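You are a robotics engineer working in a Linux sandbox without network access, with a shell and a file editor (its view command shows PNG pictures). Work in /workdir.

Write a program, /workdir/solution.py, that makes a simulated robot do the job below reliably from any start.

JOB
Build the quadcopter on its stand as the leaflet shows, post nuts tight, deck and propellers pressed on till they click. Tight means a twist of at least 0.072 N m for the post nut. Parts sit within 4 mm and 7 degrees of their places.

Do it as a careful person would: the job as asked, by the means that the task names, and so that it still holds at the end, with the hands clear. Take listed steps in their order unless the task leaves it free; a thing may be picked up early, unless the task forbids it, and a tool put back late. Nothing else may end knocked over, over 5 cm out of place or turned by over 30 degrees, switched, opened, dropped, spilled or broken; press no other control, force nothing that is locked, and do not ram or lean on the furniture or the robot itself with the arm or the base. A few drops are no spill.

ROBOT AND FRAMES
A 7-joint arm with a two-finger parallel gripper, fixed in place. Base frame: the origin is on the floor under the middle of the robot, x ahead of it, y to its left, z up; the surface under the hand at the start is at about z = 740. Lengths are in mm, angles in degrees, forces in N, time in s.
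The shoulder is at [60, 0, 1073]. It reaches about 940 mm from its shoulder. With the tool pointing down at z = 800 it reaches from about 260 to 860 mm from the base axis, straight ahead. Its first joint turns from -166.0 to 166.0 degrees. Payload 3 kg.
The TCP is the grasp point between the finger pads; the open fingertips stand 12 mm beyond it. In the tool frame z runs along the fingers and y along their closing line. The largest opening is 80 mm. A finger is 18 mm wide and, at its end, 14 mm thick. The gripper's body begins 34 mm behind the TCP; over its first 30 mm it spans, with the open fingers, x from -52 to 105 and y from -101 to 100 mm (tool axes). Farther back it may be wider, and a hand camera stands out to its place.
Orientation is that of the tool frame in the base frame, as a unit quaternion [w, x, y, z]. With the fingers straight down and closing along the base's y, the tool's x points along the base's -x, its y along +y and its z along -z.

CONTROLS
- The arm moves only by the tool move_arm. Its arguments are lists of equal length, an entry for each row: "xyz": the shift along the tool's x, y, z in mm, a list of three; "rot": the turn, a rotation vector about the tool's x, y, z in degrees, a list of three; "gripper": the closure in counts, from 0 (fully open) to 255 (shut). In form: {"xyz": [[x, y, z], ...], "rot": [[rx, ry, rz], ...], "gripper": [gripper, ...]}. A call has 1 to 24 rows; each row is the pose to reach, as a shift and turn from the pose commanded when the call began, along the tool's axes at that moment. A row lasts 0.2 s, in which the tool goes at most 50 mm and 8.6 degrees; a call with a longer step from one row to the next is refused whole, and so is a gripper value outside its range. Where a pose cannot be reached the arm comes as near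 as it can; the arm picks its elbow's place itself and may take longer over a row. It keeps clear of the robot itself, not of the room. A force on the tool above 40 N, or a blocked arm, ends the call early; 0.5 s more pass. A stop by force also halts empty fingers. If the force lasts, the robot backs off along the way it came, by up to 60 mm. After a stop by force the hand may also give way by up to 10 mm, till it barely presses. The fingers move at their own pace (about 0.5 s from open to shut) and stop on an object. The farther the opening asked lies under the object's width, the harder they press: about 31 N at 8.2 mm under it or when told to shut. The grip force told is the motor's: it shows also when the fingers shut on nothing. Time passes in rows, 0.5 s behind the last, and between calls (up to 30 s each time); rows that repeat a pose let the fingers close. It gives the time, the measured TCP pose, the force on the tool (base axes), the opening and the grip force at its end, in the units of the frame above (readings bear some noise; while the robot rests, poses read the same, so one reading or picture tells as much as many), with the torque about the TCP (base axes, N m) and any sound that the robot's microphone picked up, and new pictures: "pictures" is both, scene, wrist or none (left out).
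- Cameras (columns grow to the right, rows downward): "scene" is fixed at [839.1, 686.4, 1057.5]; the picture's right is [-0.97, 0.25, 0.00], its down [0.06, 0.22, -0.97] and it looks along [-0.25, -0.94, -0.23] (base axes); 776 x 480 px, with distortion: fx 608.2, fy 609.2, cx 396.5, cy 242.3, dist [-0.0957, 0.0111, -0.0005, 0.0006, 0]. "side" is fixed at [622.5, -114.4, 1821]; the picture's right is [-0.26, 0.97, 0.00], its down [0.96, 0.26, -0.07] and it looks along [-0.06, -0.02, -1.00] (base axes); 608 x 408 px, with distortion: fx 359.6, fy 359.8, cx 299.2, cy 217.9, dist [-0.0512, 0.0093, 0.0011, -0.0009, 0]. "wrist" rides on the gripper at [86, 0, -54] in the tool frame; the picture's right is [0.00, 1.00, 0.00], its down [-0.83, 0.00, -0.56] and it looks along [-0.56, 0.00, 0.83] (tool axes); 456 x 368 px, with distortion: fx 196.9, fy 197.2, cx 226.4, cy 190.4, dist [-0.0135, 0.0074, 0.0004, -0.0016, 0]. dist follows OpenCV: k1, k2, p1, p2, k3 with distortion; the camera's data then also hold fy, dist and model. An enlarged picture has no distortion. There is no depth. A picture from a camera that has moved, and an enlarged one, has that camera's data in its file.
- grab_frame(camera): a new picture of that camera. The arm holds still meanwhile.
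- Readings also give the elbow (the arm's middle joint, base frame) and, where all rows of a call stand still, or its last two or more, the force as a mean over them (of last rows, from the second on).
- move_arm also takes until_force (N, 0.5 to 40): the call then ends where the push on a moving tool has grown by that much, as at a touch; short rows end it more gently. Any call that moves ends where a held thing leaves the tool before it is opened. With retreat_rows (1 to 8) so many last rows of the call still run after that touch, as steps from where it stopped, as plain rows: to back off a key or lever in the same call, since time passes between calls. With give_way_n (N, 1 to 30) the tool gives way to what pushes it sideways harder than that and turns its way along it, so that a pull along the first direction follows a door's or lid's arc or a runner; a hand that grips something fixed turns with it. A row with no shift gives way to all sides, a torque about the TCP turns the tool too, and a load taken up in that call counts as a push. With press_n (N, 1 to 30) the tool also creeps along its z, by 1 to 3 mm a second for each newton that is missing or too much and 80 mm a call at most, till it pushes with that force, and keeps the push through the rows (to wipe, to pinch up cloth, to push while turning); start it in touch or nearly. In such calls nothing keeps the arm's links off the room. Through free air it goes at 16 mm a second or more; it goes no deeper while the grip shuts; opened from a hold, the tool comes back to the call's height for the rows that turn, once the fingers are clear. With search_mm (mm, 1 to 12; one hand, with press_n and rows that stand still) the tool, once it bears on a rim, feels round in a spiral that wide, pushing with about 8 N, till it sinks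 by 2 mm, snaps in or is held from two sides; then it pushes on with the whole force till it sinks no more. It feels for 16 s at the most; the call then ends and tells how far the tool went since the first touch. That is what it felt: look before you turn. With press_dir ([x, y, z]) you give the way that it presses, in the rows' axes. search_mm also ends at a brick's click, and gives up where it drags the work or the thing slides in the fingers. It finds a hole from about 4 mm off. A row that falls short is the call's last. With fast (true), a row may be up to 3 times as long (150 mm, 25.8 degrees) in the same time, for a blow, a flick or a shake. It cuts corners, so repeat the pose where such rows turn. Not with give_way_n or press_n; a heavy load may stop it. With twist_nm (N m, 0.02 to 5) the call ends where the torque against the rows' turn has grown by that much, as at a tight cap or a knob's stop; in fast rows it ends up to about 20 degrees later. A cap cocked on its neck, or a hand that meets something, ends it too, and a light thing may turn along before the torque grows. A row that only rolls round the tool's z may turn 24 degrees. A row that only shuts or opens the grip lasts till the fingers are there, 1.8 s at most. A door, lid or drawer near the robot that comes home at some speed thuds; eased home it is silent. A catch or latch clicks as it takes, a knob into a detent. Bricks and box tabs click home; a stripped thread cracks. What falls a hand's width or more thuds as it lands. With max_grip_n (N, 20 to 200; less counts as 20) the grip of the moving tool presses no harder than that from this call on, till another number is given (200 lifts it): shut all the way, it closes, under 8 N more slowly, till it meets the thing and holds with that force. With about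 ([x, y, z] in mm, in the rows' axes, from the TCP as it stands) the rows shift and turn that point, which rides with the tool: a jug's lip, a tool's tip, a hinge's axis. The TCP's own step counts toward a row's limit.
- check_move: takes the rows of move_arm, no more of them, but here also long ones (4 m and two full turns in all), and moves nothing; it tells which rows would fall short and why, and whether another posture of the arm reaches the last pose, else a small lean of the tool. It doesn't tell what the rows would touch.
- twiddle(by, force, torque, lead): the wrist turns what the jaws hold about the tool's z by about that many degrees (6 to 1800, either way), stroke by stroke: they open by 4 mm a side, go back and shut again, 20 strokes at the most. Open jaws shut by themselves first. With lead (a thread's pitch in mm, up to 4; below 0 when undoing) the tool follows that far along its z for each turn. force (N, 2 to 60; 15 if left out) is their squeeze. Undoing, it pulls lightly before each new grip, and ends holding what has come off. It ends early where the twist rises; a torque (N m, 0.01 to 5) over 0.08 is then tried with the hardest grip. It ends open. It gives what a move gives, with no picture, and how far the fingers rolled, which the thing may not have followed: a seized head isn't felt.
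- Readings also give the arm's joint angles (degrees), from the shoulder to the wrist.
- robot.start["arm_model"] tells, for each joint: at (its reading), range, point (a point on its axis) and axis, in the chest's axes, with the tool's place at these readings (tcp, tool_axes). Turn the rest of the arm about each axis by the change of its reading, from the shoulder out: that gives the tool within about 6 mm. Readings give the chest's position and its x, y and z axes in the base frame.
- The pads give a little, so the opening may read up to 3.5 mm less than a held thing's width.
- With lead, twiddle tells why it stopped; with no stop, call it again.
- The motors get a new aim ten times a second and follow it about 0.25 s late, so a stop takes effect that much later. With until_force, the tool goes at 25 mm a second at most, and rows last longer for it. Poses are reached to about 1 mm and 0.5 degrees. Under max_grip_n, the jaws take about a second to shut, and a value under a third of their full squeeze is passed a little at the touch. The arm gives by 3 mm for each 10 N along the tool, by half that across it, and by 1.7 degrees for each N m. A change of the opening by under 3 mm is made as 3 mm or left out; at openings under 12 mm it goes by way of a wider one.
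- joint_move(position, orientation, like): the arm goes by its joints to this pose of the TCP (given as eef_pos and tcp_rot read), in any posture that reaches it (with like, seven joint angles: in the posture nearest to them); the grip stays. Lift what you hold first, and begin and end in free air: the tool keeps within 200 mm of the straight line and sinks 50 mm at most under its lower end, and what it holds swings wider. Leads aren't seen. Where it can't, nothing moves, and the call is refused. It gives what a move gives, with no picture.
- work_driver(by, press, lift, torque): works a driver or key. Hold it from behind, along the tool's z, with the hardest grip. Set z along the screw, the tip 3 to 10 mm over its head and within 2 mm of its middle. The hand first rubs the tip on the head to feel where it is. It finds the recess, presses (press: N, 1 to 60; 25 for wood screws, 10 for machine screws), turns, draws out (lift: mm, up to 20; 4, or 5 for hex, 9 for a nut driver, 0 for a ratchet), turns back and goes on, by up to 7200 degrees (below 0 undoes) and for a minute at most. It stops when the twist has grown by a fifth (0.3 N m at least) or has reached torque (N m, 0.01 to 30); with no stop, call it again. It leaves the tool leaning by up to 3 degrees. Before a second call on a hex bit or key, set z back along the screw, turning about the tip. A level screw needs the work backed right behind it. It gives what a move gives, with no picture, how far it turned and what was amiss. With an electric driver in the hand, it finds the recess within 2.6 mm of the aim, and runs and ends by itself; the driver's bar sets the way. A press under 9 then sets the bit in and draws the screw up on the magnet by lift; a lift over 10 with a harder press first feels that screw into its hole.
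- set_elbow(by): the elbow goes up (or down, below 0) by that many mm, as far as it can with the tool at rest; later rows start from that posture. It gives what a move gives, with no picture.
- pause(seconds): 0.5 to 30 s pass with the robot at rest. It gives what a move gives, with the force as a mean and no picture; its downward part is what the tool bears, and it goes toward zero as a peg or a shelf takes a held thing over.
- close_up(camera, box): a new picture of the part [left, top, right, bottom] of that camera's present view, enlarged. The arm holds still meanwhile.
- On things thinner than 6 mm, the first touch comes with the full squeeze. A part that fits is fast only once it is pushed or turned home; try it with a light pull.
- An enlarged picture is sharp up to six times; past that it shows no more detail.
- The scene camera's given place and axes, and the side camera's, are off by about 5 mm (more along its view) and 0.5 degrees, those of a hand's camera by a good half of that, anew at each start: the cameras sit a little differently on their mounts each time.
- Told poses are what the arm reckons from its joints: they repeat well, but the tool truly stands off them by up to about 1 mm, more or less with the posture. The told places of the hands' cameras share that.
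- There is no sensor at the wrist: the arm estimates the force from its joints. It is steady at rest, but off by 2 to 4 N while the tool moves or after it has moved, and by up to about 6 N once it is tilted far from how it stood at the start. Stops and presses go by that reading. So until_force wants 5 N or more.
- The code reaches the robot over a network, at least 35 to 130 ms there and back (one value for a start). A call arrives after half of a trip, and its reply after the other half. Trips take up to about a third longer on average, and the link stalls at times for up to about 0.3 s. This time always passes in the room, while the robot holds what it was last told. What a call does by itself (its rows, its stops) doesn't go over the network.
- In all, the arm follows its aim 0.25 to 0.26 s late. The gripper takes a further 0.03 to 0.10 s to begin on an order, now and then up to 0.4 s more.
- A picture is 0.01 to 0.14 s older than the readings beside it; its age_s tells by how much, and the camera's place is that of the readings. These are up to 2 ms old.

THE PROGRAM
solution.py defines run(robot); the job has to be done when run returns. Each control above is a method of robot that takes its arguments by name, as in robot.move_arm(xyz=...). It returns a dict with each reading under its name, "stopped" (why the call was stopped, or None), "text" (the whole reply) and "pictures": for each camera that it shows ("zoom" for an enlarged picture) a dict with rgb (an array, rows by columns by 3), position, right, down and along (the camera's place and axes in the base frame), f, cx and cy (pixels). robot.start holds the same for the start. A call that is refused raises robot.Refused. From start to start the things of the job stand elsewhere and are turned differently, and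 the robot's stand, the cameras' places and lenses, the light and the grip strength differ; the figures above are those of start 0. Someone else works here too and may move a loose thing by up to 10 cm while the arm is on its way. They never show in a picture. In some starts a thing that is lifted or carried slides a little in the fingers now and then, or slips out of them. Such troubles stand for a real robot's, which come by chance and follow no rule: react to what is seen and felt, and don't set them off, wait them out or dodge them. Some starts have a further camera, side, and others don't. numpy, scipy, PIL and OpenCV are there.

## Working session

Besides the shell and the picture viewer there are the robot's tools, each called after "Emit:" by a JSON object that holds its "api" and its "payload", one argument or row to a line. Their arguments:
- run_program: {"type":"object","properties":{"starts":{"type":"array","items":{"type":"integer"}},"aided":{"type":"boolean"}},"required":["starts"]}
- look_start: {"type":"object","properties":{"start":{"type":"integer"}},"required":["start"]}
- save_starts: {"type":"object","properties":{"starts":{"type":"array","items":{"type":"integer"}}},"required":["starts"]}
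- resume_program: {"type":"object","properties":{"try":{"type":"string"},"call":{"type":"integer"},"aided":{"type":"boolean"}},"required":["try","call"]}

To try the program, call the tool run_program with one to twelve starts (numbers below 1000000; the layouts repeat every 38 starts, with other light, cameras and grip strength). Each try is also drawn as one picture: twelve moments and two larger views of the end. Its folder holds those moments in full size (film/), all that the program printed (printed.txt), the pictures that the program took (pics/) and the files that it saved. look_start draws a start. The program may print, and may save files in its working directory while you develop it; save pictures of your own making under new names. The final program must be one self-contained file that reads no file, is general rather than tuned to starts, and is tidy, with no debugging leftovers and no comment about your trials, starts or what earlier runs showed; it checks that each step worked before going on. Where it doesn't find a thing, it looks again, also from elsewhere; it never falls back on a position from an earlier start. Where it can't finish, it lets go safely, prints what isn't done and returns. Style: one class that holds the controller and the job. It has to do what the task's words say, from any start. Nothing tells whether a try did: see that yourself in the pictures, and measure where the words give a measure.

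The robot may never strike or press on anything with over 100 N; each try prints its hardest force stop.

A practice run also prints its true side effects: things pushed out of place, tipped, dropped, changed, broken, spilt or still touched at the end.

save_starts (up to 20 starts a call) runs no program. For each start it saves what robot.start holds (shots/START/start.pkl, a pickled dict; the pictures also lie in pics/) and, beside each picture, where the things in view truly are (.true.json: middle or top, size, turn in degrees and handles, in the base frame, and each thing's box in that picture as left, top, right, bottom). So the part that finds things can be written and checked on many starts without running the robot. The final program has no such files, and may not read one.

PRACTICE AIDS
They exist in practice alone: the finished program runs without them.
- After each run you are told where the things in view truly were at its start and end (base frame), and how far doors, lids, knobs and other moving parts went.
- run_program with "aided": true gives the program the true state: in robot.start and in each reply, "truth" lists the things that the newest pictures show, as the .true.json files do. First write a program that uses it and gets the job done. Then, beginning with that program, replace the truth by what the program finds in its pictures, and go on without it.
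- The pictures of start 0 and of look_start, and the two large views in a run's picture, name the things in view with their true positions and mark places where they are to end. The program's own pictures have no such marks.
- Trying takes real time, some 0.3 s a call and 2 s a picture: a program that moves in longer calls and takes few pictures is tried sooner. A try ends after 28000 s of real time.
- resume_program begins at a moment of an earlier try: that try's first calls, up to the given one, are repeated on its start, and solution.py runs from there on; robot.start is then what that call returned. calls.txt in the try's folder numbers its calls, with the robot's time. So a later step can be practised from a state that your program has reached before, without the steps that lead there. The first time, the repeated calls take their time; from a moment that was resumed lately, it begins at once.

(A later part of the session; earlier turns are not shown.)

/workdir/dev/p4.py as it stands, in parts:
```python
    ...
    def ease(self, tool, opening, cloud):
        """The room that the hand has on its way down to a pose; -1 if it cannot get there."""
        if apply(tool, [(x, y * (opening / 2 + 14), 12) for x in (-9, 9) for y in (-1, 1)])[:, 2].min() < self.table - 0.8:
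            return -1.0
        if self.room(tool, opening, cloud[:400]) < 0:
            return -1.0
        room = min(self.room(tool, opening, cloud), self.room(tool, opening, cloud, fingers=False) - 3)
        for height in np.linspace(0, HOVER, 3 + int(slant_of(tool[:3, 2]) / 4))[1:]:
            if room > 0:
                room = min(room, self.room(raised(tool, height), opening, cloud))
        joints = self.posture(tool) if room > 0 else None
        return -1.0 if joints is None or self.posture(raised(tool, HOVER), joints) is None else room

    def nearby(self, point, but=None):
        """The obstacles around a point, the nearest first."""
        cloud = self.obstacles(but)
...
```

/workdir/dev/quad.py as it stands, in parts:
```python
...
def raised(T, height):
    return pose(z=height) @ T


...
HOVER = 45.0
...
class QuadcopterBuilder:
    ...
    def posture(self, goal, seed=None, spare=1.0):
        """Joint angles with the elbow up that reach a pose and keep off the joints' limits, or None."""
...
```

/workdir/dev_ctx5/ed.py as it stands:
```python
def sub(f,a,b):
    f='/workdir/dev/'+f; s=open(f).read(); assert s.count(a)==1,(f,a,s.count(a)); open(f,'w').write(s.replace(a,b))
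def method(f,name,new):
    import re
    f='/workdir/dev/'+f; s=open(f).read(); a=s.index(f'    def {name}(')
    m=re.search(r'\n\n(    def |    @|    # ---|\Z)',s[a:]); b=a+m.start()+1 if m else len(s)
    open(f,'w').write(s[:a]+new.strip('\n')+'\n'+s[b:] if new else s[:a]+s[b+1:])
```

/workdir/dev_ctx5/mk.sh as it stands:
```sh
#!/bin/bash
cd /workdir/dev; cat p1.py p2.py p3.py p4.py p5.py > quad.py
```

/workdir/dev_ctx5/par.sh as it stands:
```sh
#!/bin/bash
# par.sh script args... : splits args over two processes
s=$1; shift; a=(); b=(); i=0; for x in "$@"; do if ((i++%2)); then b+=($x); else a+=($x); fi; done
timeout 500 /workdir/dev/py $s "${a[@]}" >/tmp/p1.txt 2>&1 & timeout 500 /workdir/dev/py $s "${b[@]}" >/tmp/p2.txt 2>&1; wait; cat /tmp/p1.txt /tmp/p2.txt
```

```bash
cd /workdir && dev/py - <<'E'
from ed import *
sub('p4.py','''        joints = self.posture(tool) if room > 0 else None
        return -1.0 if joints is None or self.posture(raised(tool, HOVER), joints) is None else room
''','''        joints = self.posture(tool) if room > 0 else None
        for height, spare in ((HOVER, 1.0), (110, 0.4), (170, 0.4)):
            joints = None if joints is None else self.posture(raised(tool, height), joints, spare)
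        return -1.0 if joints is None else room
''')
E
dev/mk.sh; time dev/par.sh dev/plan.py {0..11} 018_start{52,13,17,18,19,20,21,22,23,24,25} 017_start{12,15}
```

```text
0 pla/42 v pla| red/15| red| bla| bla| pow| lyi/45 v nut| lyi v lyi/45 v nut| lyi/15 v lyi/45 v nut| DRAGlyi22 lyi v lyi/45 v nut| cam| aut| decn P0| bat| whi P0| whi/15 P0| ora P0| ora/42 v ora P0| 27s
2 DRAGwhi22 pla| red/15| red| bla v bla| bla v bla| pow| lyi/15 v lyi/45 v nut| lyi v lyi/45 v nut| lyi/42 v lyi/45 v nut| lyi v lyi/45 v nut| cam| aut| dec P0| bat| ora/42 v whi/30 P12| whi/30 P0| ora P0| ora P0| 22s
4 pla v pla| red| red| bla| bla v bla| pow| lyi/45 v nut| lyi v lyi/45 v nut| lyi v lyi/45 v nut| lyi v lyi/45 v nut| cam| aut| dec P0| bat| whi/15 v whi P0| whi P0| ora P0| ora P0| 16s
6 DRAGwhi40 pla/15 v pla| red| red| bla| bla v bla| pow| lyi/45 v nut| lyi v lyi/45 v nut| lyi v lyi/45 v nut| lyi v lyi/45 v nut| cam| aut| decn P0| bat| whi/27 v whi P0| whi/15 P0| ora/15 P0| ora P0| 19s
8 DRAGlyi22 pla| red| red| bla| bla v bla| pow| lyi v lyi/45 v nut| lyi/30 v lyi/45 v nut| lyi/30 v lyi/45 v nut| lyi v lyi/45 v nut| cam/15 v cam| aut| dec P0| bat| whi/15 v whi P0| whi/15 v whi P0| ora P0| ora P0| 41s
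10 DRAGlyi22 DRAGlyi22 pla/15 v pla| red| red| bla| bla/30n| pow| lyi/15 v lyi/45 v nut| lyi v lyi/45 v nut| lyi/30 v lyi/45 v nut| lyi v lyi/45 v nut| cam| aut| dec/42 v dec P0| bat| ora/30 v whi P0| whi P0| ora P0| ora P0| 27s
018_start52 pla/30 v pla| ora/15 v red| red| bla| bla| pow| lyi/45 v nut| lyi/45 v nut| lyi v lyi/45 v nut| lyi v lyi/45 v nut| cam| aut| decn P0| bat| whi/30 P0| whi P0| ora P0| ora P0| 14s
018_start17 DRAGwhi22 pla/30| red| red v red| bla/30| bla v bla| pow| whi/30n v lyi v lyi/45 v nut| lyi/15 v lyi/45 v nut| lyi/15 v lyi/45 v nut| lyi/30 v lyi/45 v nut| cam| aut| dec P0| bat| whi/15 P0| whi P0| ora v ora P0| ora v ora P0| 20s
018_start19 pla/15 v pla| red/15| red| bla| bla v bla| pow| lyi v lyi/45 v nut| lyi v lyi/45 v nut| lyi v lyi/45 v nut| DRAGlyi22 lyi v lyi/45 v nut| cam| oran v aut| dec P0| bat| ora v whi P0| whi P0| ora P0| ora/15 P0| 17s
018_start21 pla| red| red v red| bla| bla v bla| pow| lyi v lyi/45 v nut| lyi v lyi/45 v nut| lyi/15 v lyi/45 v nut| lyi/42n v lyi/45 v nut| cam| aut| dec P0| bat| DRAGwhi40 whin P0| whi/42 v whi P0| ora/15 P0| ora P0| 47s
018_start23 pla v pla| red/15| redn| bla| bla/15| pow| lyi/45 v nut| lyi/45 v nut| lyi/15 v lyi/45 v nut| lyi/30 v lyi/45 v nut| cam/15 v cam| aut| dec P0| bat| whi/15 P0| whi P0| ora P0| ora P0| 14s
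018_start25 pla v pla| red/15| red| bla| bla v bla| pow| lyi v lyi/45 v nut| lyi v lyi/45 v nut| lyi v lyi/45 v nut| lyi/30 v lyi/45 v nut| cam| aut| dec P0| bat| whi/15 P0| whin P0| ora/15 P0| ora/30 P0| 10s
017_start15 pla v pla| red| red| whi v bla| bla| pow| lyi/45 v nut| lyi v lyi/45 v nut| lyi v lyi/45 v nut| lyi v lyi/45 v nut| cam| aut| dec/15 v dec P0| bat| whi/15 P0| whi P0| ora/30 P0| ora/9 v ora P0| 19s
1 pla/15 v pla| red| red/30n| bla| bla| pow| lyi v lyi/45 v nut| lyi v lyi/45 v nut| lyi/15 v lyi/45 v nut| lyi/15 v lyi/45 v nut| cam| aut| dec/2 v dec P0| bat/15 v bat| ora/15 v whi/15 P0| whi/42 v whi P0| ora P0| ora P0| 23s
3 DRAGlyi22 pla/42 v pla| red| red v red| bla v bla| bla/30 v bla| pow| lyi v lyi/45 v nut| lyi v lyi/45 v nut| lyi v lyi/45 v nut| lyi v lyi/45 v nut| cam v cam| aut| DRAGdec22 dec P0| bat| ora v whi P0| whi P0| ora P0| ora P0| 27s
5 pla| red| red v red| bla/15n| bla v bla| pow| lyi/15 v lyi/45 v nut| lyi v lyi/45 v nut| lyi/15 v lyi/45 v nut| lyi v lyi/45 v nut| cam| aut| dec/13n v dec P0| bat| ora/30 v whi/30 P0| whi P0| ora P0| ora P0| 16s
7 DRAGlyi22 pla v pla| red| red/15 v red| bla| bla/15 v bla| pow| lyi/45 v nut| lyi v lyi/45 v nut| lyi v lyi/45 v nut| lyi v lyi/45 v nut| cam| aut| dec P0| bat| ora v whi/15 P0| whi P0| ora P0| ora P0| 16s
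9 DRAGwhi40 pla| red/30| red| whi/30 v bla| bla/30| pow| lyi/45 v nut| lyi/45 v nut| lyi v lyi/45 v nut| lyi v lyi/45 v nut| cam/15 v cam| aut| dec P0| bat| whi P0| whi P0| ora P0| ora P0| 23s
11 DRAGlyi22 pla| red| red| bla| bla v bla| pow| lyi/15 v lyi/45 v nut| lyi/15 v lyi/45 v nut| lyi v lyi/45 v nut| lyi v lyi/45 v nut| cam| aut| dec P0| bat| whi/30 P0| whin v whi P0| ora P0| ora P0| 14s
018_start13 pla| red| red v red| bla| lyi/28n v blan| pow| lyi v lyi/45 v nut| lyi v lyi/45 v nut| lyi/15 v lyi/45 v nut| lyi v lyi/45 v nut| cam v cam| aut| dec P0| bat| whi P0| whi P0| ora P0| ora P0| 12s
018_start18 pla v pla| red v red/15| red v red| bla| bla v bla| pow| lyi v lyi/45 v nut| lyi/15 v lyi/45 v nut| lyi/30 v lyi/45 v nut| lyi v lyi/45 v nut| cam| aut| dec P0| bat| whin P0| whi/42 v whi P0| ora P0| ora P0| 15s
018_start20 DRAGora40 pla| red| red/15| bla| bla| pow| lyi v lyi/45 v nut| lyi v lyi/45 v nut| lyi/45 v lyi/45 v nut| lyi v lyi/45 v nut| cam| aut| dec P0| bat| ora/15 v whi/30 P0| DRAGwhi40 whi P0| ora/15 P0| ora P0| 37s
018_start22 pla/15 v pla| red/15| red| bla| bla| pow| lyi v lyi/45 v nut| lyi v lyi/45 v nut| lyi v lyi/45 v nut| lyi v lyi/45 v nut| cam| aut| dec P0| bat| ora/42 v whi/30 P0| whi P0| ora P0| ora P0| 13s
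018_start24 pla v pla| red/15| red v red| bla/15 v bla| bla v bla| pow| lyi/45 v nut| lyi v lyi/45 v nut| lyi v lyi/45 v nut| lyi/30 v lyi/45 v nut| cam| aut| dec/1 v dec P0| bat| whi/15 v whi P0| whi P0| ora/15 P0| DRAGora40 ora P0| 21s
017_start12 pla| lyi/30 v red| red v red| bla/15| bla v bla| pow| lyi v lyi/45 v nut| lyi v lyi/45 v nut| lyi v lyi/45 v nut| lyi v lyi/45 v nut| cam| aut| dec P0| bat| whi P0| whi/30 P0| ora P0| DRAGora22 ora P0| 13s
real	4m53.294s
user	8m43.230s
sys	0m0.230s
```

```bash
cd /workdir && cat solution.py && cp -r dev dev_ctx6 && df -h /workdir | tail -1 && du -sh runs
```

```text
import sys; sys.path.insert(0,'/workdir/dev')
from devrun import *
def run(robot): whole(robot)
/dev/vda        252G  5.8G   76G   8% /
4.3G	runs
```

Emit:
{"api": "run_program", "payload": {
  "starts": [20,48,38,39,40,41,42,43,44,45,46,47]
}}

```text
start 20: the program ran to its end; ended at 2068 s after 1205 calls; force stops 0; side effects: none; picture: runs/020_start20/film.png
truly, at the start (base frame, mm): frame plate middle [665.0, 11.0, 749.0], turned -130.0 degrees; red motor arm middle [648.0, 183.0, 755.0], turned -53.0 degrees; red motor arm middle [408.0, -33.0, 755.0], turned 55.0 degrees; black motor arm middle [574.0, 126.0, 755.0], turned 93.0 degrees; black motor arm middle [674.0, -118.0, 755.0], turned 127.0 degrees; power board middle [395.0, -326.0, 752.0], turned -129.0 degrees; autopilot board middle [350.0, -390.0, 753.0], turned -47.0 degrees; flight camera middle [457.0, -446.0, 751.0], turned -88.0 degrees; small battery middle [480.0, -539.0, 753.0], turned 79.0 degrees; post nut middle [582.0, -298.0, 747.0], turned -147.0 degrees; post nut middle [343.0, -244.0, 747.0], turned -37.0 degrees; post nut middle [429.0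, -268.0, 747.0], turned 18.0 degrees; post nut middle [294.0, -199.0, 747.0], turned -93.0 degrees; battery deck middle [334.0, -492.0, 748.0], turned -150.0 degrees; orange propeller middle [344.0, -170.0, 747.0], turned -48.0 degrees; white propeller middle [206.0, -234.0, 747.0], turned 45.0 degrees
truly, at the end (base frame, mm): frame plate middle [491.0, -158.0, 770.0], turned -135.0 degrees; red motor arm middle [423.0, -157.0, 779.0], turned -180.0 degrees; red motor arm middle [491.0, -90.0, 779.0], turned 90.0 degrees; black motor arm middle [491.0, -226.0, 779.0], turned -90.0 degrees; black motor arm middle [559.0, -158.0, 779.0], turned 0.0 degrees; power board middle [491.0, -157.0, 771.0], turned -135.0 degrees; autopilot board middle [491.0, -158.0, 790.0], turned -135.0 degrees; flight camera middle [454.0, -121.0, 774.0], turned -135.0 degrees; small battery middle [490.0, -157.0, 812.0], turned 45.0 degrees; post nut middle [519.0, -158.0, 785.0], turned -174.0 degrees; post nut middle [462.0, -158.0, 785.0], turned -134.0 degrees; post nut middle [491.0, -129.0, 785.0], turned -141.0 degrees; post nut middle [491.0, -186.0, 785.0], turned 130.0 degrees; battery deck middle [491.0, -158.0, 803.0], turned 45.0 degrees; orange propeller middle [490.0, -45.0, 794.0], turned -89.0 degrees; white propeller middle [378.0, -158.0, 794.0], turned -179.0 degrees
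The quadcopter is built.

start 48: the program ran to its end; ended at 2121 s after 1231 calls; force stops 0; side effects: none; picture: runs/020_start48/film.png
truly, at the start (base frame, mm): frame plate middle [176.0, 768.0, 749.0], turned 34.0 degrees; red motor arm middle [-109.0, 756.0, 755.0], turned 44.0 degrees; red motor arm middle [-27.0, 556.0, 755.0], turned -49.0 degrees; black motor arm middle [-20.0, 696.0, 755.0], turned 112.0 degrees; black motor arm middle [108.0, 673.0, 755.0], turned 44.0 degrees; power board middle [355.0, 432.0, 752.0], turned -39.0 degrees; autopilot board middle [418.0, 372.0, 753.0], turned 29.0 degrees; flight camera middle [316.0, 481.0, 751.0], turned -120.0 degrees; small battery middle [415.0, 563.0, 753.0], turned -130.0 degrees; post nut middle [317.0, 573.0, 747.0], turned 172.0 degrees; post nut middle [281.0, 647.0, 747.0], turned -154.0 degrees; post nut middle [135.0, 629.0, 747.0], turned -109.0 degrees; post nut middle [373.0, 501.0, 747.0], turned 11.0 degrees; battery deck middle [622.0, 504.0, 748.0], turned 141.0 degrees; orange propeller middle [309.0, 352.0, 747.0], turned -23.0 degrees; white propeller middle [302.0, 229.0, 747.0], turned 127.0 degrees
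truly, at the end (base frame, mm): frame plate middle [193.0, 526.0, 770.0], turned -45.0 degrees; red motor arm middle [125.0, 526.0, 779.0], turned 180.0 degrees; red motor arm middle [193.0, 458.0, 779.0], turned -90.0 degrees; black motor arm middle [261.0, 526.0, 779.0], turned 0.0 degrees; black motor arm middle [193.0, 593.0, 779.0], turned 90.0 degrees; power board middle [193.0, 526.0, 771.0], turned -135.0 degrees; autopilot board middle [193.0, 526.0, 790.0], turned -45.0 degrees; flight camera middle [156.0, 489.0, 774.0], turned -45.0 degrees; small battery middle [193.0, 526.0, 812.0], turned -45.0 degrees; post nut middle [193.0, 498.0, 785.0], turned -132.0 degrees; post nut middle [221.0, 526.0, 785.0], turned -84.0 degrees; post nut middle [193.0, 554.0, 785.0], turned 131.0 degrees; post nut middle [165.0, 526.0, 785.0], turned -80.0 degrees; battery deck middle [193.0, 526.0, 803.0], turned 135.0 degrees; orange propeller middle [306.0, 526.0, 794.0], turned 180.0 degrees; white propeller middle [193.0, 639.0, 794.0], turned -90.0 degrees
setback: the lying nut has moved
The quadcopter is built.

start 38: the program ran to its end; ended at 2041 s after 1202 calls; force stops 2, the hardest at 40 N; side effects: none; picture: runs/020_start38/film.png
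truly, at the start (base frame, mm): frame plate middle [934.0, -111.0, 749.0], turned -45.0 degrees; red motor arm middle [806.0, 75.0, 755.0], turned 43.0 degrees; red motor arm middle [604.0, 51.0, 755.0], turned 28.0 degrees; black motor arm middle [755.0, 119.0, 755.0], turned -137.0 degrees; black motor arm middle [727.0, -58.0, 755.0], turned 130.0 degrees; power board middle [478.0, -332.0, 752.0], turned -138.0 degrees; autopilot board middle [404.0, -392.0, 753.0], turned -56.0 degrees; flight camera middle [685.0, -231.0, 751.0], turned -16.0 degrees; small battery middle [436.0, -249.0, 753.0], turned -135.0 degrees; post nut middle [241.0, -345.0, 747.0], turned 19.0 degrees; post nut middle [442.0, -194.0, 747.0], turned 142.0 degrees; post nut middle [428.0, -51.0, 747.0], turned -59.0 degrees; post nut middle [603.0, -266.0, 749.0], turned -73.0 degrees; battery deck middle [352.0, -478.0, 748.0], turned -143.0 degrees; orange propeller middle [245.0, -289.0, 747.0], turned 44.0 degrees; white propeller middle [205.0, -267.0, 747.0], turned -125.0 degrees
truly, at the end (base frame, mm): frame plate middle [561.0, -157.0, 770.0], turned -135.0 degrees; red motor arm middle [561.0, -89.0, 779.0], turned 90.0 degrees; red motor arm middle [493.0, -157.0, 779.0], turned 179.0 degrees; black motor arm middle [628.0, -157.0, 779.0], turned 0.0 degrees; black motor arm middle [561.0, -226.0, 779.0], turned -90.0 degrees; power board middle [561.0, -157.0, 771.0], turned -45.0 degrees; autopilot board middle [561.0, -158.0, 790.0], turned -135.0 degrees; flight camera middle [524.0, -120.0, 774.0], turned -135.0 degrees; small battery middle [561.0, -157.0, 812.0], turned 45.0 degrees; post nut middle [561.0, -186.0, 785.0], turned -139.0 degrees; post nut middle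 [561.0, -129.0, 785.0], turned -51.0 degrees; post nut middle [533.0, -157.0, 785.0], turned 169.0 degrees; post nut middle [589.0, -158.0, 785.0], turned -145.0 degrees; battery deck middle [561.0, -157.0, 803.0], turned -135.0 degrees; orange propeller middle [561.0, -271.0, 794.0], turned -90.0 degrees; white propeller middle [674.0, -157.0, 794.0], turned 0.0 degrees
setback: the fingers did not get the lying nut
The quadcopter is built.

start 39: the program ran to its end; ended at 2087 s after 1257 calls; force stops 0; side effects: none; picture: runs/020_start39/film.png
truly, at the start (base frame, mm): frame plate middle [582.0, 570.0, 755.0], turned 66.0 degrees; red motor arm middle [367.0, 367.0, 755.0], turned 32.0 degrees; red motor arm middle [298.0, 532.0, 755.0], turned 93.0 degrees; black motor arm middle [402.0, 493.0, 755.0], turned 75.0 degrees; black motor arm middle [497.0, 430.0, 755.0], turned 118.0 degrees; power board middle [513.0, 50.0, 752.0], turned -90.0 degrees; autopilot board middle [510.0, -44.0, 753.0], turned 1.0 degrees; flight camera middle [625.0, 412.0, 751.0], turned -52.0 degrees; small battery middle [702.0, -12.0, 753.0], turned -6.0 degrees; post nut middle [311.0, -198.0, 747.0], turned -61.0 degrees; post nut middle [344.0, -35.0, 747.0], turned 22.0 degrees; post nut middle [299.0, 289.0, 747.0], turned -163.0 degrees; post nut middle [303.0, 201.0, 747.0], turned 64.0 degrees; battery deck middle [586.0, -139.0, 748.0], turned -96.0 degrees; orange propeller middle [333.0, 76.0, 747.0], turned -179.0 degrees; white propeller middle [289.0, -21.0, 747.0], turned -75.0 degrees
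truly, at the end (base frame, mm): frame plate middle [458.0, 235.0, 770.0], turned -90.0 degrees; red motor arm middle [410.0, 284.0, 779.0], turned 135.0 degrees; red motor arm middle [410.0, 187.0, 779.0], turned -135.0 degrees; black motor arm middle [506.0, 188.0, 779.0], turned -45.0 degrees; black motor arm middle [506.0, 283.0, 779.0], turned 45.0 degrees; power board middle [459.0, 235.0, 771.0], turned -180.0 degrees; autopilot board middle [458.0, 235.0, 790.0], turned -90.0 degrees; flight camera middle [406.0, 236.0, 774.0], turned -90.0 degrees; small battery middle [458.0, 235.0, 812.0], turned 90.0 degrees; post nut middle [438.0, 216.0, 785.0], turned -47.0 degrees; post nut middle [478.0, 215.0, 785.0], turned -128.0 degrees; post nut middle [439.0, 256.0, 785.0], turned -126.0 degrees; post nut middle [479.0, 255.0, 785.0], turned 148.0 degrees; battery deck middle [458.0, 235.0, 803.0], turned 90.0 degrees; orange propeller middle [378.0, 316.0, 794.0], turned -44.0 degrees; white propeller middle [538.0, 315.0, 794.0], turned -135.0 degrees
The quadcopter is built.

start 40: the program ran to its end; ended at 2062 s after 1184 calls; force stops 0; side effects: none; picture: runs/020_start40/film.png
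truly, at the start (base frame, mm): frame plate middle [586.0, 405.0, 759.0], turned 26.0 degrees; red motor arm middle [391.0, 467.0, 755.0], turned -100.0 degrees; red motor arm middle [307.0, 467.0, 755.0], turned 91.0 degrees; black motor arm middle [530.0, 299.0, 755.0], turned 4.0 degrees; black motor arm middle [345.0, 233.0, 755.0], turned 67.0 degrees; power board middle [513.0, -50.0, 752.0], turned -90.0 degrees; autopilot board middle [513.0, -135.0, 753.0], turned 0.0 degrees; flight camera middle [639.0, 136.0, 751.0], turned -54.0 degrees; small battery middle [590.0, -71.0, 753.0], turned -40.0 degrees; post nut middle [449.0, -76.0, 747.0], turned -11.0 degrees; post nut middle [449.0, 21.0, 747.0], turned -91.0 degrees; post nut middle [370.0, -55.0, 747.0], turned 59.0 degrees; post nut middle [729.0, -146.0, 747.0], turned -25.0 degrees; battery deck middle [606.0, -202.0, 748.0], turned -111.0 degrees; orange propeller middle [315.0, 22.0, 747.0], turned -80.0 degrees; white propeller middle [288.0, -130.0, 747.0], turned -86.0 degrees
truly, at the end (base frame, mm): frame plate middle [459.0, 135.0, 770.0], turned -90.0 degrees; red motor arm middle [410.0, 87.0, 779.0], turned -135.0 degrees; red motor arm middle [411.0, 183.0, 779.0], turned 135.0 degrees; black motor arm middle [506.0, 87.0, 779.0], turned -45.0 degrees; black motor arm middle [506.0, 182.0, 779.0], turned 45.0 degrees; power board middle [458.0, 135.0, 771.0], turned 180.0 degrees; autopilot board middle [459.0, 134.0, 790.0], turned -90.0 degrees; flight camera middle [407.0, 135.0, 774.0], turned -90.0 degrees; small battery middle [458.0, 135.0, 812.0], turned -90.0 degrees; post nut middle [439.0, 155.0, 785.0], turned 116.0 degrees; post nut middle [479.0, 155.0, 785.0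], turned -117.0 degrees; post nut middle [438.0, 115.0, 785.0], turned -145.0 degrees; post nut middle [478.0, 115.0, 785.0], turned -161.0 degrees; battery deck middle [459.0, 135.0, 803.0], turned 90.0 degrees; orange propeller middle [378.0, 215.0, 794.0], turned -45.0 degrees; white propeller middle [539.0, 214.0, 794.0], turned 44.0 degrees
The quadcopter is built.

start 41: the program ran to its end; ended at 2135 s after 1251 calls; force stops 0; side effects: none; picture: runs/020_start41/film.png
truly, at the start (base frame, mm): frame plate middle [755.0, 545.0, 758.0], turned 27.0 degrees; red motor arm middle [581.0, 503.0, 755.0], turned 117.0 degrees; red motor arm middle [496.0, 503.0, 755.0], turned 107.0 degrees; black motor arm middle [669.0, 647.0, 755.0], turned -176.0 degrees; black motor arm middle [739.0, 383.0, 755.0], turned -70.0 degrees; power board middle [654.0, 94.0, 752.0], turned -86.0 degrees; autopilot board middle [663.0, 15.0, 753.0], turned 0.0 degrees; flight camera middle [662.0, 161.0, 751.0], turned -88.0 degrees; small battery middle [743.0, 139.0, 753.0], turned 26.0 degrees; post nut middle [557.0, 415.0, 747.0], turned 23.0 degrees; post nut middle [600.0, 174.0, 747.0], turned -16.0 degrees; post nut middle [728.0, -5.0, 747.0], turned -39.0 degrees; post nut middle [747.0, 237.0, 747.0], turned 15.0 degrees; battery deck middle [676.0, -95.0, 748.0], turned -95.0 degrees; orange propeller middle [447.0, 200.0, 747.0], turned 161.0 degrees; white propeller middle [481.0, 48.0, 747.0], turned 91.0 degrees
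truly, at the end (base frame, mm): frame plate middle [608.0, 285.0, 770.0], turned -90.0 degrees; red motor arm middle [561.0, 333.0, 779.0], turned 135.0 degrees; red motor arm middle [560.0, 237.0, 779.0], turned -135.0 degrees; black motor arm middle [656.0, 333.0, 779.0], turned 45.0 degrees; black motor arm middle [656.0, 237.0, 779.0], turned -45.0 degrees; power board middle [609.0, 285.0, 771.0], turned 180.0 degrees; autopilot board middle [608.0, 285.0, 790.0], turned -90.0 degrees; flight camera middle [555.0, 286.0, 774.0], turned -90.0 degrees; small battery middle [608.0, 285.0, 812.0], turned 90.0 degrees; post nut middle [628.0, 265.0, 785.0], turned -127.0 degrees; post nut middle [628.0, 305.0, 785.0], turned 177.0 degrees; post nut middle [588.0, 305.0, 785.0], turned -47.0 degrees; post nut middle [588.0, 265.0, 785.0], turned -125.0 degrees; battery deck middle [608.0, 285.0, 803.0], turned 90.0 degrees; orange propeller middle [529.0, 365.0, 794.0], turned -45.0 degrees; white propeller middle [528.0, 205.0, 794.0], turned 45.0 degrees
setback: the nut does not look as it should
The quadcopter is built.

start 42: the program ran to its end; ended at 1947 s after 1132 calls; force stops 1, the hardest at 40 N; side effects: none; picture: runs/020_start42/film.png
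truly, at the start (base frame, mm): frame plate middle [439.0, 569.0, 749.0], turned 129.0 degrees; red motor arm middle [315.0, 480.0, 755.0], turned -133.0 degrees; red motor arm middle [186.0, 487.0, 755.0], turned -36.0 degrees; black motor arm middle [279.0, 542.0, 755.0], turned -114.0 degrees; black motor arm middle [423.0, 715.0, 755.0], turned -83.0 degrees; power board middle [646.0, 292.0, 752.0], turned -45.0 degrees; autopilot board middle [703.0, 221.0, 753.0], turned 42.0 degrees; flight camera middle [726.0, 289.0, 751.0], turned -8.0 degrees; small battery middle [787.0, 267.0, 753.0], turned -81.0 degrees; post nut middle [307.0, 350.0, 747.0], turned -103.0 degrees; post nut middle [687.0, -23.0, 747.0], turned -145.0 degrees; post nut middle [633.0, -7.0, 747.0], turned 16.0 degrees; post nut middle [606.0, 331.0, 747.0], turned -159.0 degrees; battery deck middle [546.0, 247.0, 748.0], turned -162.0 degrees; orange propeller middle [643.0, 72.0, 747.0], turned -35.0 degrees; white propeller middle [558.0, 83.0, 747.0], turned -44.0 degrees
truly, at the end (base frame, mm): frame plate middle [476.0, 384.0, 770.0], turned -45.0 degrees; red motor arm middle [408.0, 385.0, 779.0], turned -180.0 degrees; red motor arm middle [476.0, 317.0, 779.0], turned -90.0 degrees; black motor arm middle [544.0, 384.0, 779.0], turned 0.0 degrees; black motor arm middle [476.0, 452.0, 779.0], turned 90.0 degrees; power board middle [476.0, 385.0, 771.0], turned 45.0 degrees; autopilot board middle [477.0, 384.0, 790.0], turned -45.0 degrees; flight camera middle [439.0, 347.0, 774.0], turned -45.0 degrees; small battery middle [476.0, 384.0, 812.0], turned 135.0 degrees; post nut middle [448.0, 384.0, 785.0], turned -130.0 degrees; post nut middle [505.0, 384.0,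 785.0], turned -124.0 degrees; post nut middle [476.0, 356.0, 785.0], turned -116.0 degrees; post nut middle [476.0, 412.0, 785.0], turned -127.0 degrees; battery deck middle [476.0, 384.0, 803.0], turned 135.0 degrees; orange propeller middle [589.0, 384.0, 794.0], turned 179.0 degrees; white propeller middle [476.0, 498.0, 794.0], turned 90.0 degrees
setback: the red arm has moved
The quadcopter is built.

start 43: the program ran to its end; ended at 2091 s after 1213 calls; force stops 1, the hardest at 40 N; side effects: none; picture: runs/020_start43/film.png
truly, at the start (base frame, mm): frame plate middle [626.0, 562.0, 755.0], turned -21.0 degrees; red motor arm middle [423.0, 391.0, 755.0], turned 2.0 degrees; red motor arm middle [308.0, 344.0, 755.0], turned 100.0 degrees; black motor arm middle [348.0, 483.0, 755.0], turned 4.0 degrees; black motor arm middle [532.0, 399.0, 755.0], turned 102.0 degrees; power board middle [518.0, 45.0, 752.0], turned -98.0 degrees; autopilot board middle [519.0, -30.0, 753.0], turned -2.0 degrees; flight camera middle [611.0, -44.0, 751.0], turned -53.0 degrees; small battery middle [681.0, -87.0, 753.0], turned 34.0 degrees; post nut middle [299.0, 196.0, 747.0], turned -161.0 degrees; post nut middle [320.0, -200.0, 747.0], turned 134.0 degrees; post nut middle [448.0, -163.0, 747.0], turned 125.0 degrees; post nut middle [652.0, -148.0, 747.0], turned 106.0 degrees; battery deck middle [528.0, -138.0, 748.0], turned -91.0 degrees; orange propeller middle [387.0, 81.0, 747.0], turned 1.0 degrees; white propeller middle [322.0, -46.0, 747.0], turned -69.0 degrees
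truly, at the end (base frame, mm): frame plate middle [458.0, 235.0, 770.0], turned -90.0 degrees; red motor arm middle [410.0, 188.0, 779.0], turned -136.0 degrees; red motor arm middle [410.0, 284.0, 779.0], turned 135.0 degrees; black motor arm middle [506.0, 187.0, 779.0], turned -45.0 degrees; black motor arm middle [506.0, 283.0, 779.0], turned 45.0 degrees; power board middle [459.0, 235.0, 771.0], turned 0.0 degrees; autopilot board middle [458.0, 235.0, 790.0], turned -91.0 degrees; flight camera middle [406.0, 236.0, 774.0], turned -90.0 degrees; small battery middle [457.0, 235.0, 812.0], turned 90.0 degrees; post nut middle [438.0, 215.0, 785.0], turned -122.0 degrees; post nut middle [478.0, 215.0, 785.0], turned -130.0 degrees; post nut middle [478.0, 255.0, 785.0], turned -131.0 degrees; post nut middle [438.0, 255.0, 785.0], turned -94.0 degrees; battery deck middle [458.0, 235.0, 803.0], turned -90.0 degrees; orange propeller middle [378.0, 315.0, 794.0], turned 135.0 degrees; white propeller middle [378.0, 156.0, 794.0], turned 44.0 degrees
setback: the red arm slipped out of the fingers
setback: the black arm has moved
The quadcopter is built.

start 44: the program ran to its end; ended at 2094 s after 1241 calls; force stops 0; side effects: none; picture: runs/020_start44/film.png
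truly, at the start (base frame, mm): frame plate middle [600.0, 653.0, 756.0], turned -21.0 degrees; red motor arm middle [499.0, 536.0, 755.0], turned 78.0 degrees; red motor arm middle [347.0, 548.0, 755.0], turned 89.0 degrees; black motor arm middle [412.0, 641.0, 755.0], turned -76.0 degrees; black motor arm middle [665.0, 475.0, 755.0], turned -9.0 degrees; power board middle [568.0, 152.0, 752.0], turned -89.0 degrees; autopilot board middle [563.0, 65.0, 753.0], turned 0.0 degrees; flight camera middle [633.0, 177.0, 751.0], turned 151.0 degrees; small battery middle [670.0, 51.0, 753.0], turned -104.0 degrees; post nut middle [392.0, 443.0, 747.0], turned -16.0 degrees; post nut middle [665.0, 284.0, 747.0], turned -20.0 degrees; post nut middle [422.0, 144.0, 747.0], turned -157.0 degrees; post nut middle [686.0, 332.0, 747.0], turned -12.0 degrees; battery deck middle [668.0, -29.0, 748.0], turned -70.0 degrees; orange propeller middle [340.0, 63.0, 747.0], turned -91.0 degrees; white propeller middle [477.0, 226.0, 750.0], turned -8.0 degrees
truly, at the end (base frame, mm): frame plate middle [508.0, 335.0, 770.0], turned -90.0 degrees; red motor arm middle [460.0, 287.0, 779.0], turned -135.0 degrees; red motor arm middle [460.0, 384.0, 779.0], turned 135.0 degrees; black motor arm middle [556.0, 288.0, 779.0], turned -45.0 degrees; black motor arm middle [556.0, 384.0, 779.0], turned 45.0 degrees; power board middle [508.0, 335.0, 771.0], turned 0.0 degrees; autopilot board middle [509.0, 335.0, 790.0], turned -90.0 degrees; flight camera middle [456.0, 335.0, 774.0], turned -89.0 degrees; small battery middle [508.0, 336.0, 812.0], turned 90.0 degrees; post nut middle [488.0, 315.0, 785.0], turned -176.0 degrees; post nut middle [488.0, 355.0, 785.0],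 turned 179.0 degrees; post nut middle [528.0, 355.0, 785.0], turned -129.0 degrees; post nut middle [528.0, 315.0, 785.0], turned -101.0 degrees; battery deck middle [508.0, 335.0, 803.0], turned -90.0 degrees; orange propeller middle [428.0, 416.0, 794.0], turned -44.0 degrees; white propeller middle [588.0, 416.0, 794.0], turned 45.0 degrees
setback: the autopilot slipped out of the fingers
The quadcopter is built.

start 45: the program ran to its end; ended at 486 s after 408 calls; force stops 0; side effects: qd arm0 on the floor; picture: runs/020_start45/film.png
truly, at the start (base frame, mm): frame plate middle [356.0, 478.0, 749.0], turned 111.0 degrees; red motor arm middle [569.0, 678.0, 755.0], turned -177.0 degrees; red motor arm middle [298.0, 627.0, 755.0], turned 94.0 degrees; black motor arm middle [380.0, 636.0, 755.0], turned -109.0 degrees; black motor arm middle [606.0, 542.0, 755.0], turned 72.0 degrees; power board middle [508.0, 156.0, 752.0], turned -92.0 degrees; autopilot board middle [513.0, 65.0, 753.0], turned 0.0 degrees; flight camera middle [619.0, 334.0, 751.0], turned -110.0 degrees; small battery middle [718.0, -23.0, 753.0], turned 69.0 degrees; post nut middle [324.0, 259.0, 747.0], turned -145.0 degrees; post nut middle [620.0, 52.0, 747.0], turned 171.0 degrees; post nut middle [601.0, 234.0, 747.0], turned -43.0 degrees; post nut middle [568.0, 323.0, 747.0], turned -73.0 degrees; battery deck middle [502.0, -27.0, 748.0], turned -174.0 degrees; orange propeller middle [570.0, 12.0, 747.0], turned -91.0 degrees; white propeller middle [358.0, -15.0, 747.0], turned 46.0 degrees
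truly, at the end (base frame, mm): frame plate middle [459.0, 336.0, 769.0], turned -90.0 degrees; red motor arm middle [397.0, 1087.0, 15.0], turned -30.0 degrees; red motor arm middle [411.0, 288.0, 779.0], turned -135.0 degrees; black motor arm middle [380.0, 636.0, 755.0], turned -109.0 degrees; black motor arm middle [606.0, 542.0, 755.0], turned 72.0 degrees; power board middle [508.0, 156.0, 752.0], turned -92.0 degrees; autopilot board middle [513.0, 65.0, 753.0], turned 0.0 degrees; flight camera middle [619.0, 334.0, 751.0], turned -110.0 degrees; small battery middle [718.0, -23.0, 753.0], turned 69.0 degrees; post nut middle [324.0, 259.0, 747.0], turned -145.0 degrees; post nut middle [620.0, 52.0, 747.0], turned 171.0 degrees; post nut middle [601.0, 234.0, 747.0], turned -43.0 degrees; post nut middle [579.0, 312.0, 747.0], turned 17.0 degrees; battery deck middle [502.0, -27.0, 748.0], turned -174.0 degrees; orange propeller middle [570.0, 12.0, 747.0], turned -91.0 degrees; white propeller middle [358.0, -15.0, 747.0], turned 46.0 degrees
setback: the red arm slipped out of the fingers
setback: the red arm is not where it was
setback: no red arm is to be seen
setback: the red arm does not look as it should
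setback: no red arm is to be seen
setback: no red arm is to be seen
setback: no red arm is to be seen
setback: no red arm is to be seen
Giving up: the red arm could not be fitted
Not fitted: 1 x red arm, 2 x black arm, 1 x power board, 4 x nut, 1 x camera, 1 x autopilot, 1 x deck, 1 x battery, 2 x white propeller, 2 x orange propeller

start 46: the program ran to its end; ended at 2184 s after 1282 calls; force stops 0; side effects: none; picture: runs/020_start46/film.png
truly, at the start (base frame, mm): frame plate middle [795.0, -10.0, 758.0], turned 126.0 degrees; red motor arm middle [734.0, 131.0, 755.0], turned -34.0 degrees; red motor arm middle [543.0, -16.0, 755.0], turned -53.0 degrees; black motor arm middle [607.0, 62.0, 755.0], turned 22.0 degrees; black motor arm middle [678.0, -7.0, 755.0], turned 55.0 degrees; power board middle [403.0, -325.0, 752.0], turned -129.0 degrees; autopilot board middle [340.0, -397.0, 753.0], turned -48.0 degrees; flight camera middle [572.0, -248.0, 751.0], turned 25.0 degrees; small battery middle [499.0, -567.0, 753.0], turned -108.0 degrees; post nut middle [497.0, -349.0, 747.0], turned 14.0 degrees; post nut middle [325.0, -186.0, 747.0], turned -9.0 degrees; post nut middle [643.0, -270.0, 747.0], turned 90.0 degrees; post nut middle [404.0, -87.0, 747.0], turned -154.0 degrees; battery deck middle [298.0, -490.0, 748.0], turned 21.0 degrees; orange propeller middle [229.0, -338.0, 747.0], turned 173.0 degrees; white propeller middle [388.0, -39.0, 747.0], turned -145.0 degrees
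truly, at the end (base frame, mm): frame plate middle [490.0, -157.0, 770.0], turned -135.0 degrees; red motor arm middle [422.0, -157.0, 779.0], turned 180.0 degrees; red motor arm middle [490.0, -89.0, 779.0], turned 91.0 degrees; black motor arm middle [490.0, -225.0, 779.0], turned -90.0 degrees; black motor arm middle [558.0, -157.0, 779.0], turned 0.0 degrees; power board middle [490.0, -157.0, 771.0], turned -135.0 degrees; autopilot board middle [491.0, -158.0, 790.0], turned -135.0 degrees; flight camera middle [453.0, -121.0, 774.0], turned -135.0 degrees; small battery middle [490.0, -157.0, 812.0], turned -135.0 degrees; post nut middle [462.0, -158.0, 785.0], turned -17.0 degrees; post nut middle [490.0, -129.0, 785.0], turned 118.0 degrees; post nut middle [519.0, -157.0, 785.0], turned -138.0 degrees; post nut middle [490.0, -186.0, 785.0], turned 178.0 degrees; battery deck middle [490.0, -157.0, 803.0], turned -135.0 degrees; orange propeller middle [490.0, -44.0, 794.0], turned -90.0 degrees; white propeller middle [603.0, -157.0, 794.0], turned -180.0 degrees
setback: the nut has slid in the fingers
The quadcopter is built.

start 47: the program ran to its end; ended at 2011 s after 1124 calls; force stops 0; side effects: none; picture: runs/020_start47/film.png
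truly, at the start (base frame, mm): frame plate middle [272.0, 765.0, 759.0], turned 50.0 degrees; red motor arm middle [134.0, 695.0, 755.0], turned 137.0 degrees; red motor arm middle [31.0, 600.0, 755.0], turned 121.0 degrees; black motor arm middle [137.0, 617.0, 755.0], turned -50.0 degrees; black motor arm middle [181.0, 728.0, 755.0], turned 131.0 degrees; power board middle [504.0, 433.0, 752.0], turned -45.0 degrees; autopilot board middle [564.0, 367.0, 753.0], turned 40.0 degrees; flight camera middle [405.0, 410.0, 751.0], turned -77.0 degrees; small battery middle [683.0, 499.0, 753.0], turned 67.0 degrees; post nut middle [347.0, 375.0, 748.0], turned -46.0 degrees; post nut middle [245.0, 450.0, 747.0], turned -45.0 degrees; post nut middle [588.0, 448.0, 747.0], turned 161.0 degrees; post nut middle [350.0, 268.0, 747.0], turned -8.0 degrees; battery deck middle [629.0, 308.0, 748.0], turned -83.0 degrees; orange propeller middle [203.0, 418.0, 747.0], turned -31.0 degrees; white propeller middle [425.0, 267.0, 747.0], turned 123.0 degrees
truly, at the end (base frame, mm): frame plate middle [334.0, 526.0, 770.0], turned -45.0 degrees; red motor arm middle [267.0, 526.0, 779.0], turned 180.0 degrees; red motor arm middle [334.0, 459.0, 779.0], turned -90.0 degrees; black motor arm middle [402.0, 526.0, 779.0], turned 0.0 degrees; black motor arm middle [334.0, 594.0, 779.0], turned 90.0 degrees; power board middle [334.0, 526.0, 771.0], turned 45.0 degrees; autopilot board middle [335.0, 526.0, 790.0], turned -45.0 degrees; flight camera middle [297.0, 489.0, 774.0], turned -45.0 degrees; small battery middle [334.0, 526.0, 812.0], turned 136.0 degrees; post nut middle [363.0, 526.0, 785.0], turned -127.0 degrees; post nut middle [334.0, 554.0, 785.0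], turned -124.0 degrees; post nut middle [306.0, 526.0, 785.0], turned -95.0 degrees; post nut middle [334.0, 498.0, 785.0], turned -121.0 degrees; battery deck middle [334.0, 526.0, 803.0], turned -45.0 degrees; orange propeller middle [221.0, 526.0, 794.0], turned -180.0 degrees; white propeller middle [335.0, 413.0, 794.0], turned 90.0 degrees
The quadcopter is built.
```

```bash
cd /workdir; cat dev/lg.sh; grep -n -B14 -A6 'slipped' runs/020_start45/log.txt | cut -c1-220 | head -70; n=$(grep -m1 'slipped' runs/020_start45/log.txt | sed 's/\[\([0-9]*\) .*/\1/'); sed -n "$((n-12)),$((n+2))p" runs/020_start45/calls.txt | cut -c1-260
```

```text
#!/bin/bash
# lg.sh RUN : filtered log
grep -v "key: joints\|key: mean\|key: stop\|drift\|SAVE\|^  File\|^    [a-z~^]\|^ *~*\^*~*$" /workdir/runs/$1/log.txt | cut -c1-${2:-185}
34-[142 t189]   base plate [ 0.05  0.14  0.1  -0.    0.02  0.06] shown 0.84 o016
35-[145 t192]   base plate [-0.18 -0.19 -0.01 -0.    0.01 -0.  ] shown 0.86 o017
36-[148 t194]   base plate [ 0.15 -0.25  0.2   0.    0.02  0.03] shown 0.84 o018
37-[149 t197]   descend left 0.28 err [-0.11  0.37 -0.28 -0.1  -0.14  0.03] F [-0.9  0.2  1. ]
38-[149 t197]   inserted [ 0.17  0.39  3.28  0.1  -0.14 -0.03]
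39-[156 t206] inspect red arm True [-0.04  0.66 -0.29  0.21  0.02  0.04] shown 0.77 o019 
40-[156 t206] SAVE 2 cpu 17
41-[156 t206] == INSTALL red arm
42-[163 t216] locate red arm [-120.32 -343.96   -0.05] yaw 2.7 tilt 0.1 moved 0.8 fits 11 shown 0.86 o020
43-[163 t216] grasp red arm grip [53.66  0.   21.92] yaw -0 lean 15 w 27.2 o 37.2
44-[172 t227]   descend left -0.33 err [-0.14  0.19  0.31 -0.06  0.06  0.36] F [-0.6  1.8  1. ]
45-[175 t230]   held red arm w 26.5 d [ 0.06 -0.12 -0.1 ] dp [-0.51 -0.42 -0.19] fits 1 shown 0.82 o021 
46-[177 t232]    STOP: stopped in row 2: the held thing left the tool; the commanded pose is now the measured one F [-0.4  1.2 -1. ] w 0.0 at [ -68.   -341.46  110.4 ] yaw 180.0 tilt 0.1
47-[178 t234]    key: heard thud, thud
48:[178 t234] SETBACK the red arm slipped out of the fingers
49-[178 t234] SAVE back178 cpu 18
50-[188 t244] locate red arm [-121.01 -343.98   -0.29] yaw 2.4 tilt 0.1 moved 0.0 fits 2 shown 0.07 o022
51-[188 t244] SETBACK the red arm is not where it was
52-[188 t244] SAVE back188 cpu 19
53-[189 t245] SURVEY ('red arm',)
54-[215 t274]   surveyed 14
166 221.4 s pause
167 221.5 s close_up
168 222.5 s move_arm
169 223.2 s move_arm
170 224.0 s move_arm
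171 224.7 s move_arm
172 226.9 s move_arm
173 228.2 s move_arm
174 229.8 s pause
175 229.8 s close_up
176 231.2 s move_arm
177 232.5 s move_arm
178 233.8 s move_arm
179 234.6 s move_arm
180 236.3 s move_arm
```

View /workdir/runs/020_start45/film.png

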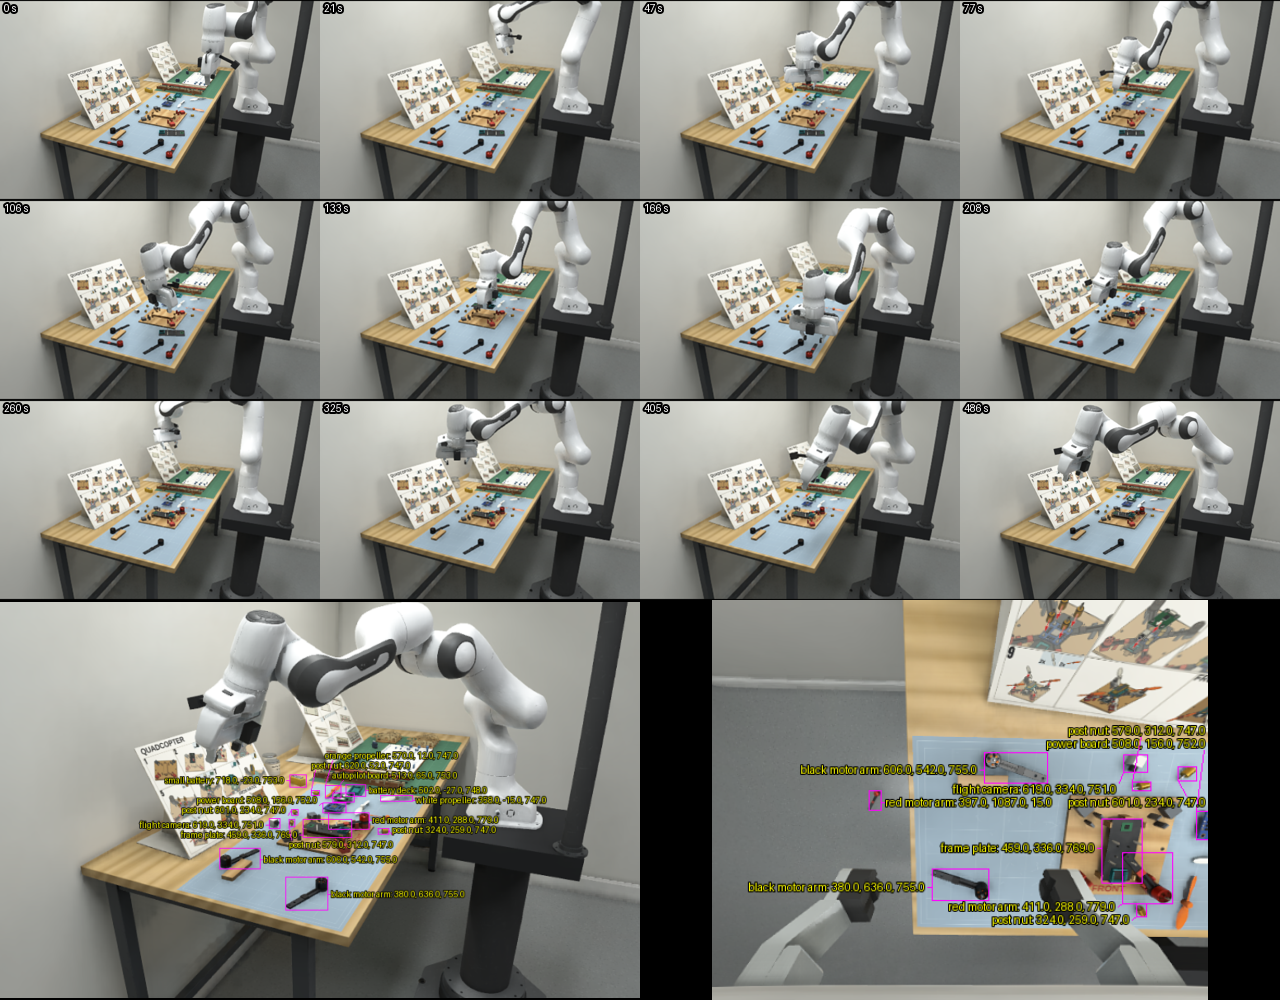

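```bash
cd /workdir && for r in runs/017_* runs/018_* runs/020_*; do [ -f $r/log.txt ] && awk -v r=$r '/\] grasp /{g=$0} /left the tool/{st=$0} /heard thud/{th="THUD"} /slipped out/{print r; print "   " substr(g,1,110); sub(/.*measured one/,"",st); print "   " st, th; p=1; st=""; th=""; next} p&&/\] locate/{print "   " substr($0,1,130); p=0}' $r/log.txt; done
```

```text
runs/017_start1
   [461 t702] grasp lying nut grip [ 6.12  0.   15.65] yaw -0 lean 45 w 14 o 24
    F [ 0.1 -0.6  1. ] w 0.0 at [ 131.47 -180.13   65.59] yaw -180.0 tilt 0.0 
   [489 t733] locate lying nut [ 128.56 -169.9     0.06] yaw 10.4 tilt 0.0 moved 23.1 fits 19 shown 0.77 o071
runs/017_start1
   [969 t1751] grasp orange propeller grip [-1.24  0.   22.22] yaw -0 lean 15 w 14 o 24
    F [-3.5  6.7 -1.6] w 0.0 at [117.18 -86.76 172.42] yaw -180.0 tilt 0.0 THUD
   [993 t1784] locate white propeller [-140.96  190.04   -0.38] yaw -99.8 tilt 0.0 moved 0.7 fits 3 shown 0.95 o148
runs/017_start1
   [993 t1784] grasp white propeller grip [ 1.24 -0.   15.92] yaw 180 lean 15 w 14 o 24
    F [-0.3  2.2 -0.4] w 0.0 at [-140.65  188.5    61.35] yaw -180.0 tilt 0.0 
   [1015 t1809] locate white propeller [-139.75  191.26   -0.36] yaw -102.2 tilt 0.0 moved 1.7 fits 3 shown 0.95 o150
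runs/017_start12
   [57 t72] grasp plate grip [-0.  0.  9.] yaw -0 lean 0 w 55.8 o 65.8
    F [1.3 0.5 0.2] w 0.0 at [ -61.59 -214.94   55.17] yaw -180.0 tilt 0.2 
   [81 t98] locate plate [ -63.81 -216.53    6.86] yaw 3.1 tilt 5.3 moved 6.0 fits 10 shown 0.85 o003
runs/017_start13
   [520 t954] grasp lying nut grip [ 6.   -1.79 18.89] yaw 90 lean 30 w 28.1 o 38.1
    
   [548 t985] locate lying nut [  28.76 -192.53   -0.61] yaw 0.8 tilt 0.0 moved 4.9 fits 19 shown 0.84 o079
runs/018_start24
   [58 t81] grasp plate grip [-0.   0.  12.2] yaw -0 lean 0 w 55.8 o 65.8
    F [ 2.2 -1.2  1.7] w 0.0 at [-73.88 -65.55  76.35] yaw 135.1 tilt 0.0 
   [87 t118] locate plate [-125.99  -74.97    4.03] yaw -89.2 tilt 9.0 moved 54.3 fits 11 shown 0.89 o003
runs/018_start24
   [114 t152] grasp plate grip [-0.   0.  12.2] yaw -0 lean 0 w 55.8 o 65.8
    F [ 1.5  0.5 -1.2] w 0.0 at [ -31.78 -179.64   56.08] yaw 135.1 tilt 0.0 
   [138 t180] locate plate [ -30.11 -179.26   -0.5 ] yaw -83.8 tilt 0.0 moved 2.4 fits 12 shown 0.88 o008
runs/018_start52
   [128 t178] grasp red arm grip [ 0.  -0.  13.2] yaw 180 lean 0 w 14.2 o 24.2
    F [ 0.6  1.3 -1.1] w 0.0 at [ 146.51 -173.96   58.21] yaw -135.0 tilt 0.2 
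   [150 t210] locate red arm [  39.12 -254.92    0.54] yaw 106.5 tilt 0.2 moved 1.5 fits 11 shown 0.87 o013
runs/020_start43
   [106 t134] grasp red arm grip [-0.   0.  13.2] yaw -0 lean 0 w 14.2 o 24.2
    F [ 0.7 -0.6  0.3] w 0.0 at [113.79 -67.92  68.95] yaw -180.0 tilt 0.0 
   [129 t166] locate red arm [  44.69 -155.49    1.08] yaw -178.3 tilt 0.0 moved 2.5 fits 11 shown 0.87 o012
runs/020_start44
   [784 t1526] grasp autopilot grip [-0.   0.   9.5] yaw -0 lean 0 w 53.8 o 63.8
    F [-1.6  1.6  1.4] w 0.0 at [-55.23 203.32  74.46] yaw -179.9 tilt 0.1 
   [809 t1556] locate autopilot [-56.73 213.88   6.35] yaw 145.8 tilt 10.8 moved 13.0 fits 5 shown 0.88 o118
runs/020_start45
   [163 t216] grasp red arm grip [53.66  0.   21.92] yaw -0 lean 15 w 27.2 o 37.2
    F [-0.4  1.2 -1. ] w 0.0 at [ -68.   -341.46  110.4 ] yaw 180.0 tilt 0.1 THUD
   [188 t244] locate red arm [-121.01 -343.98   -0.29] yaw 2.4 tilt 0.1 moved 0.0 fits 2 shown 0.07 o022
```

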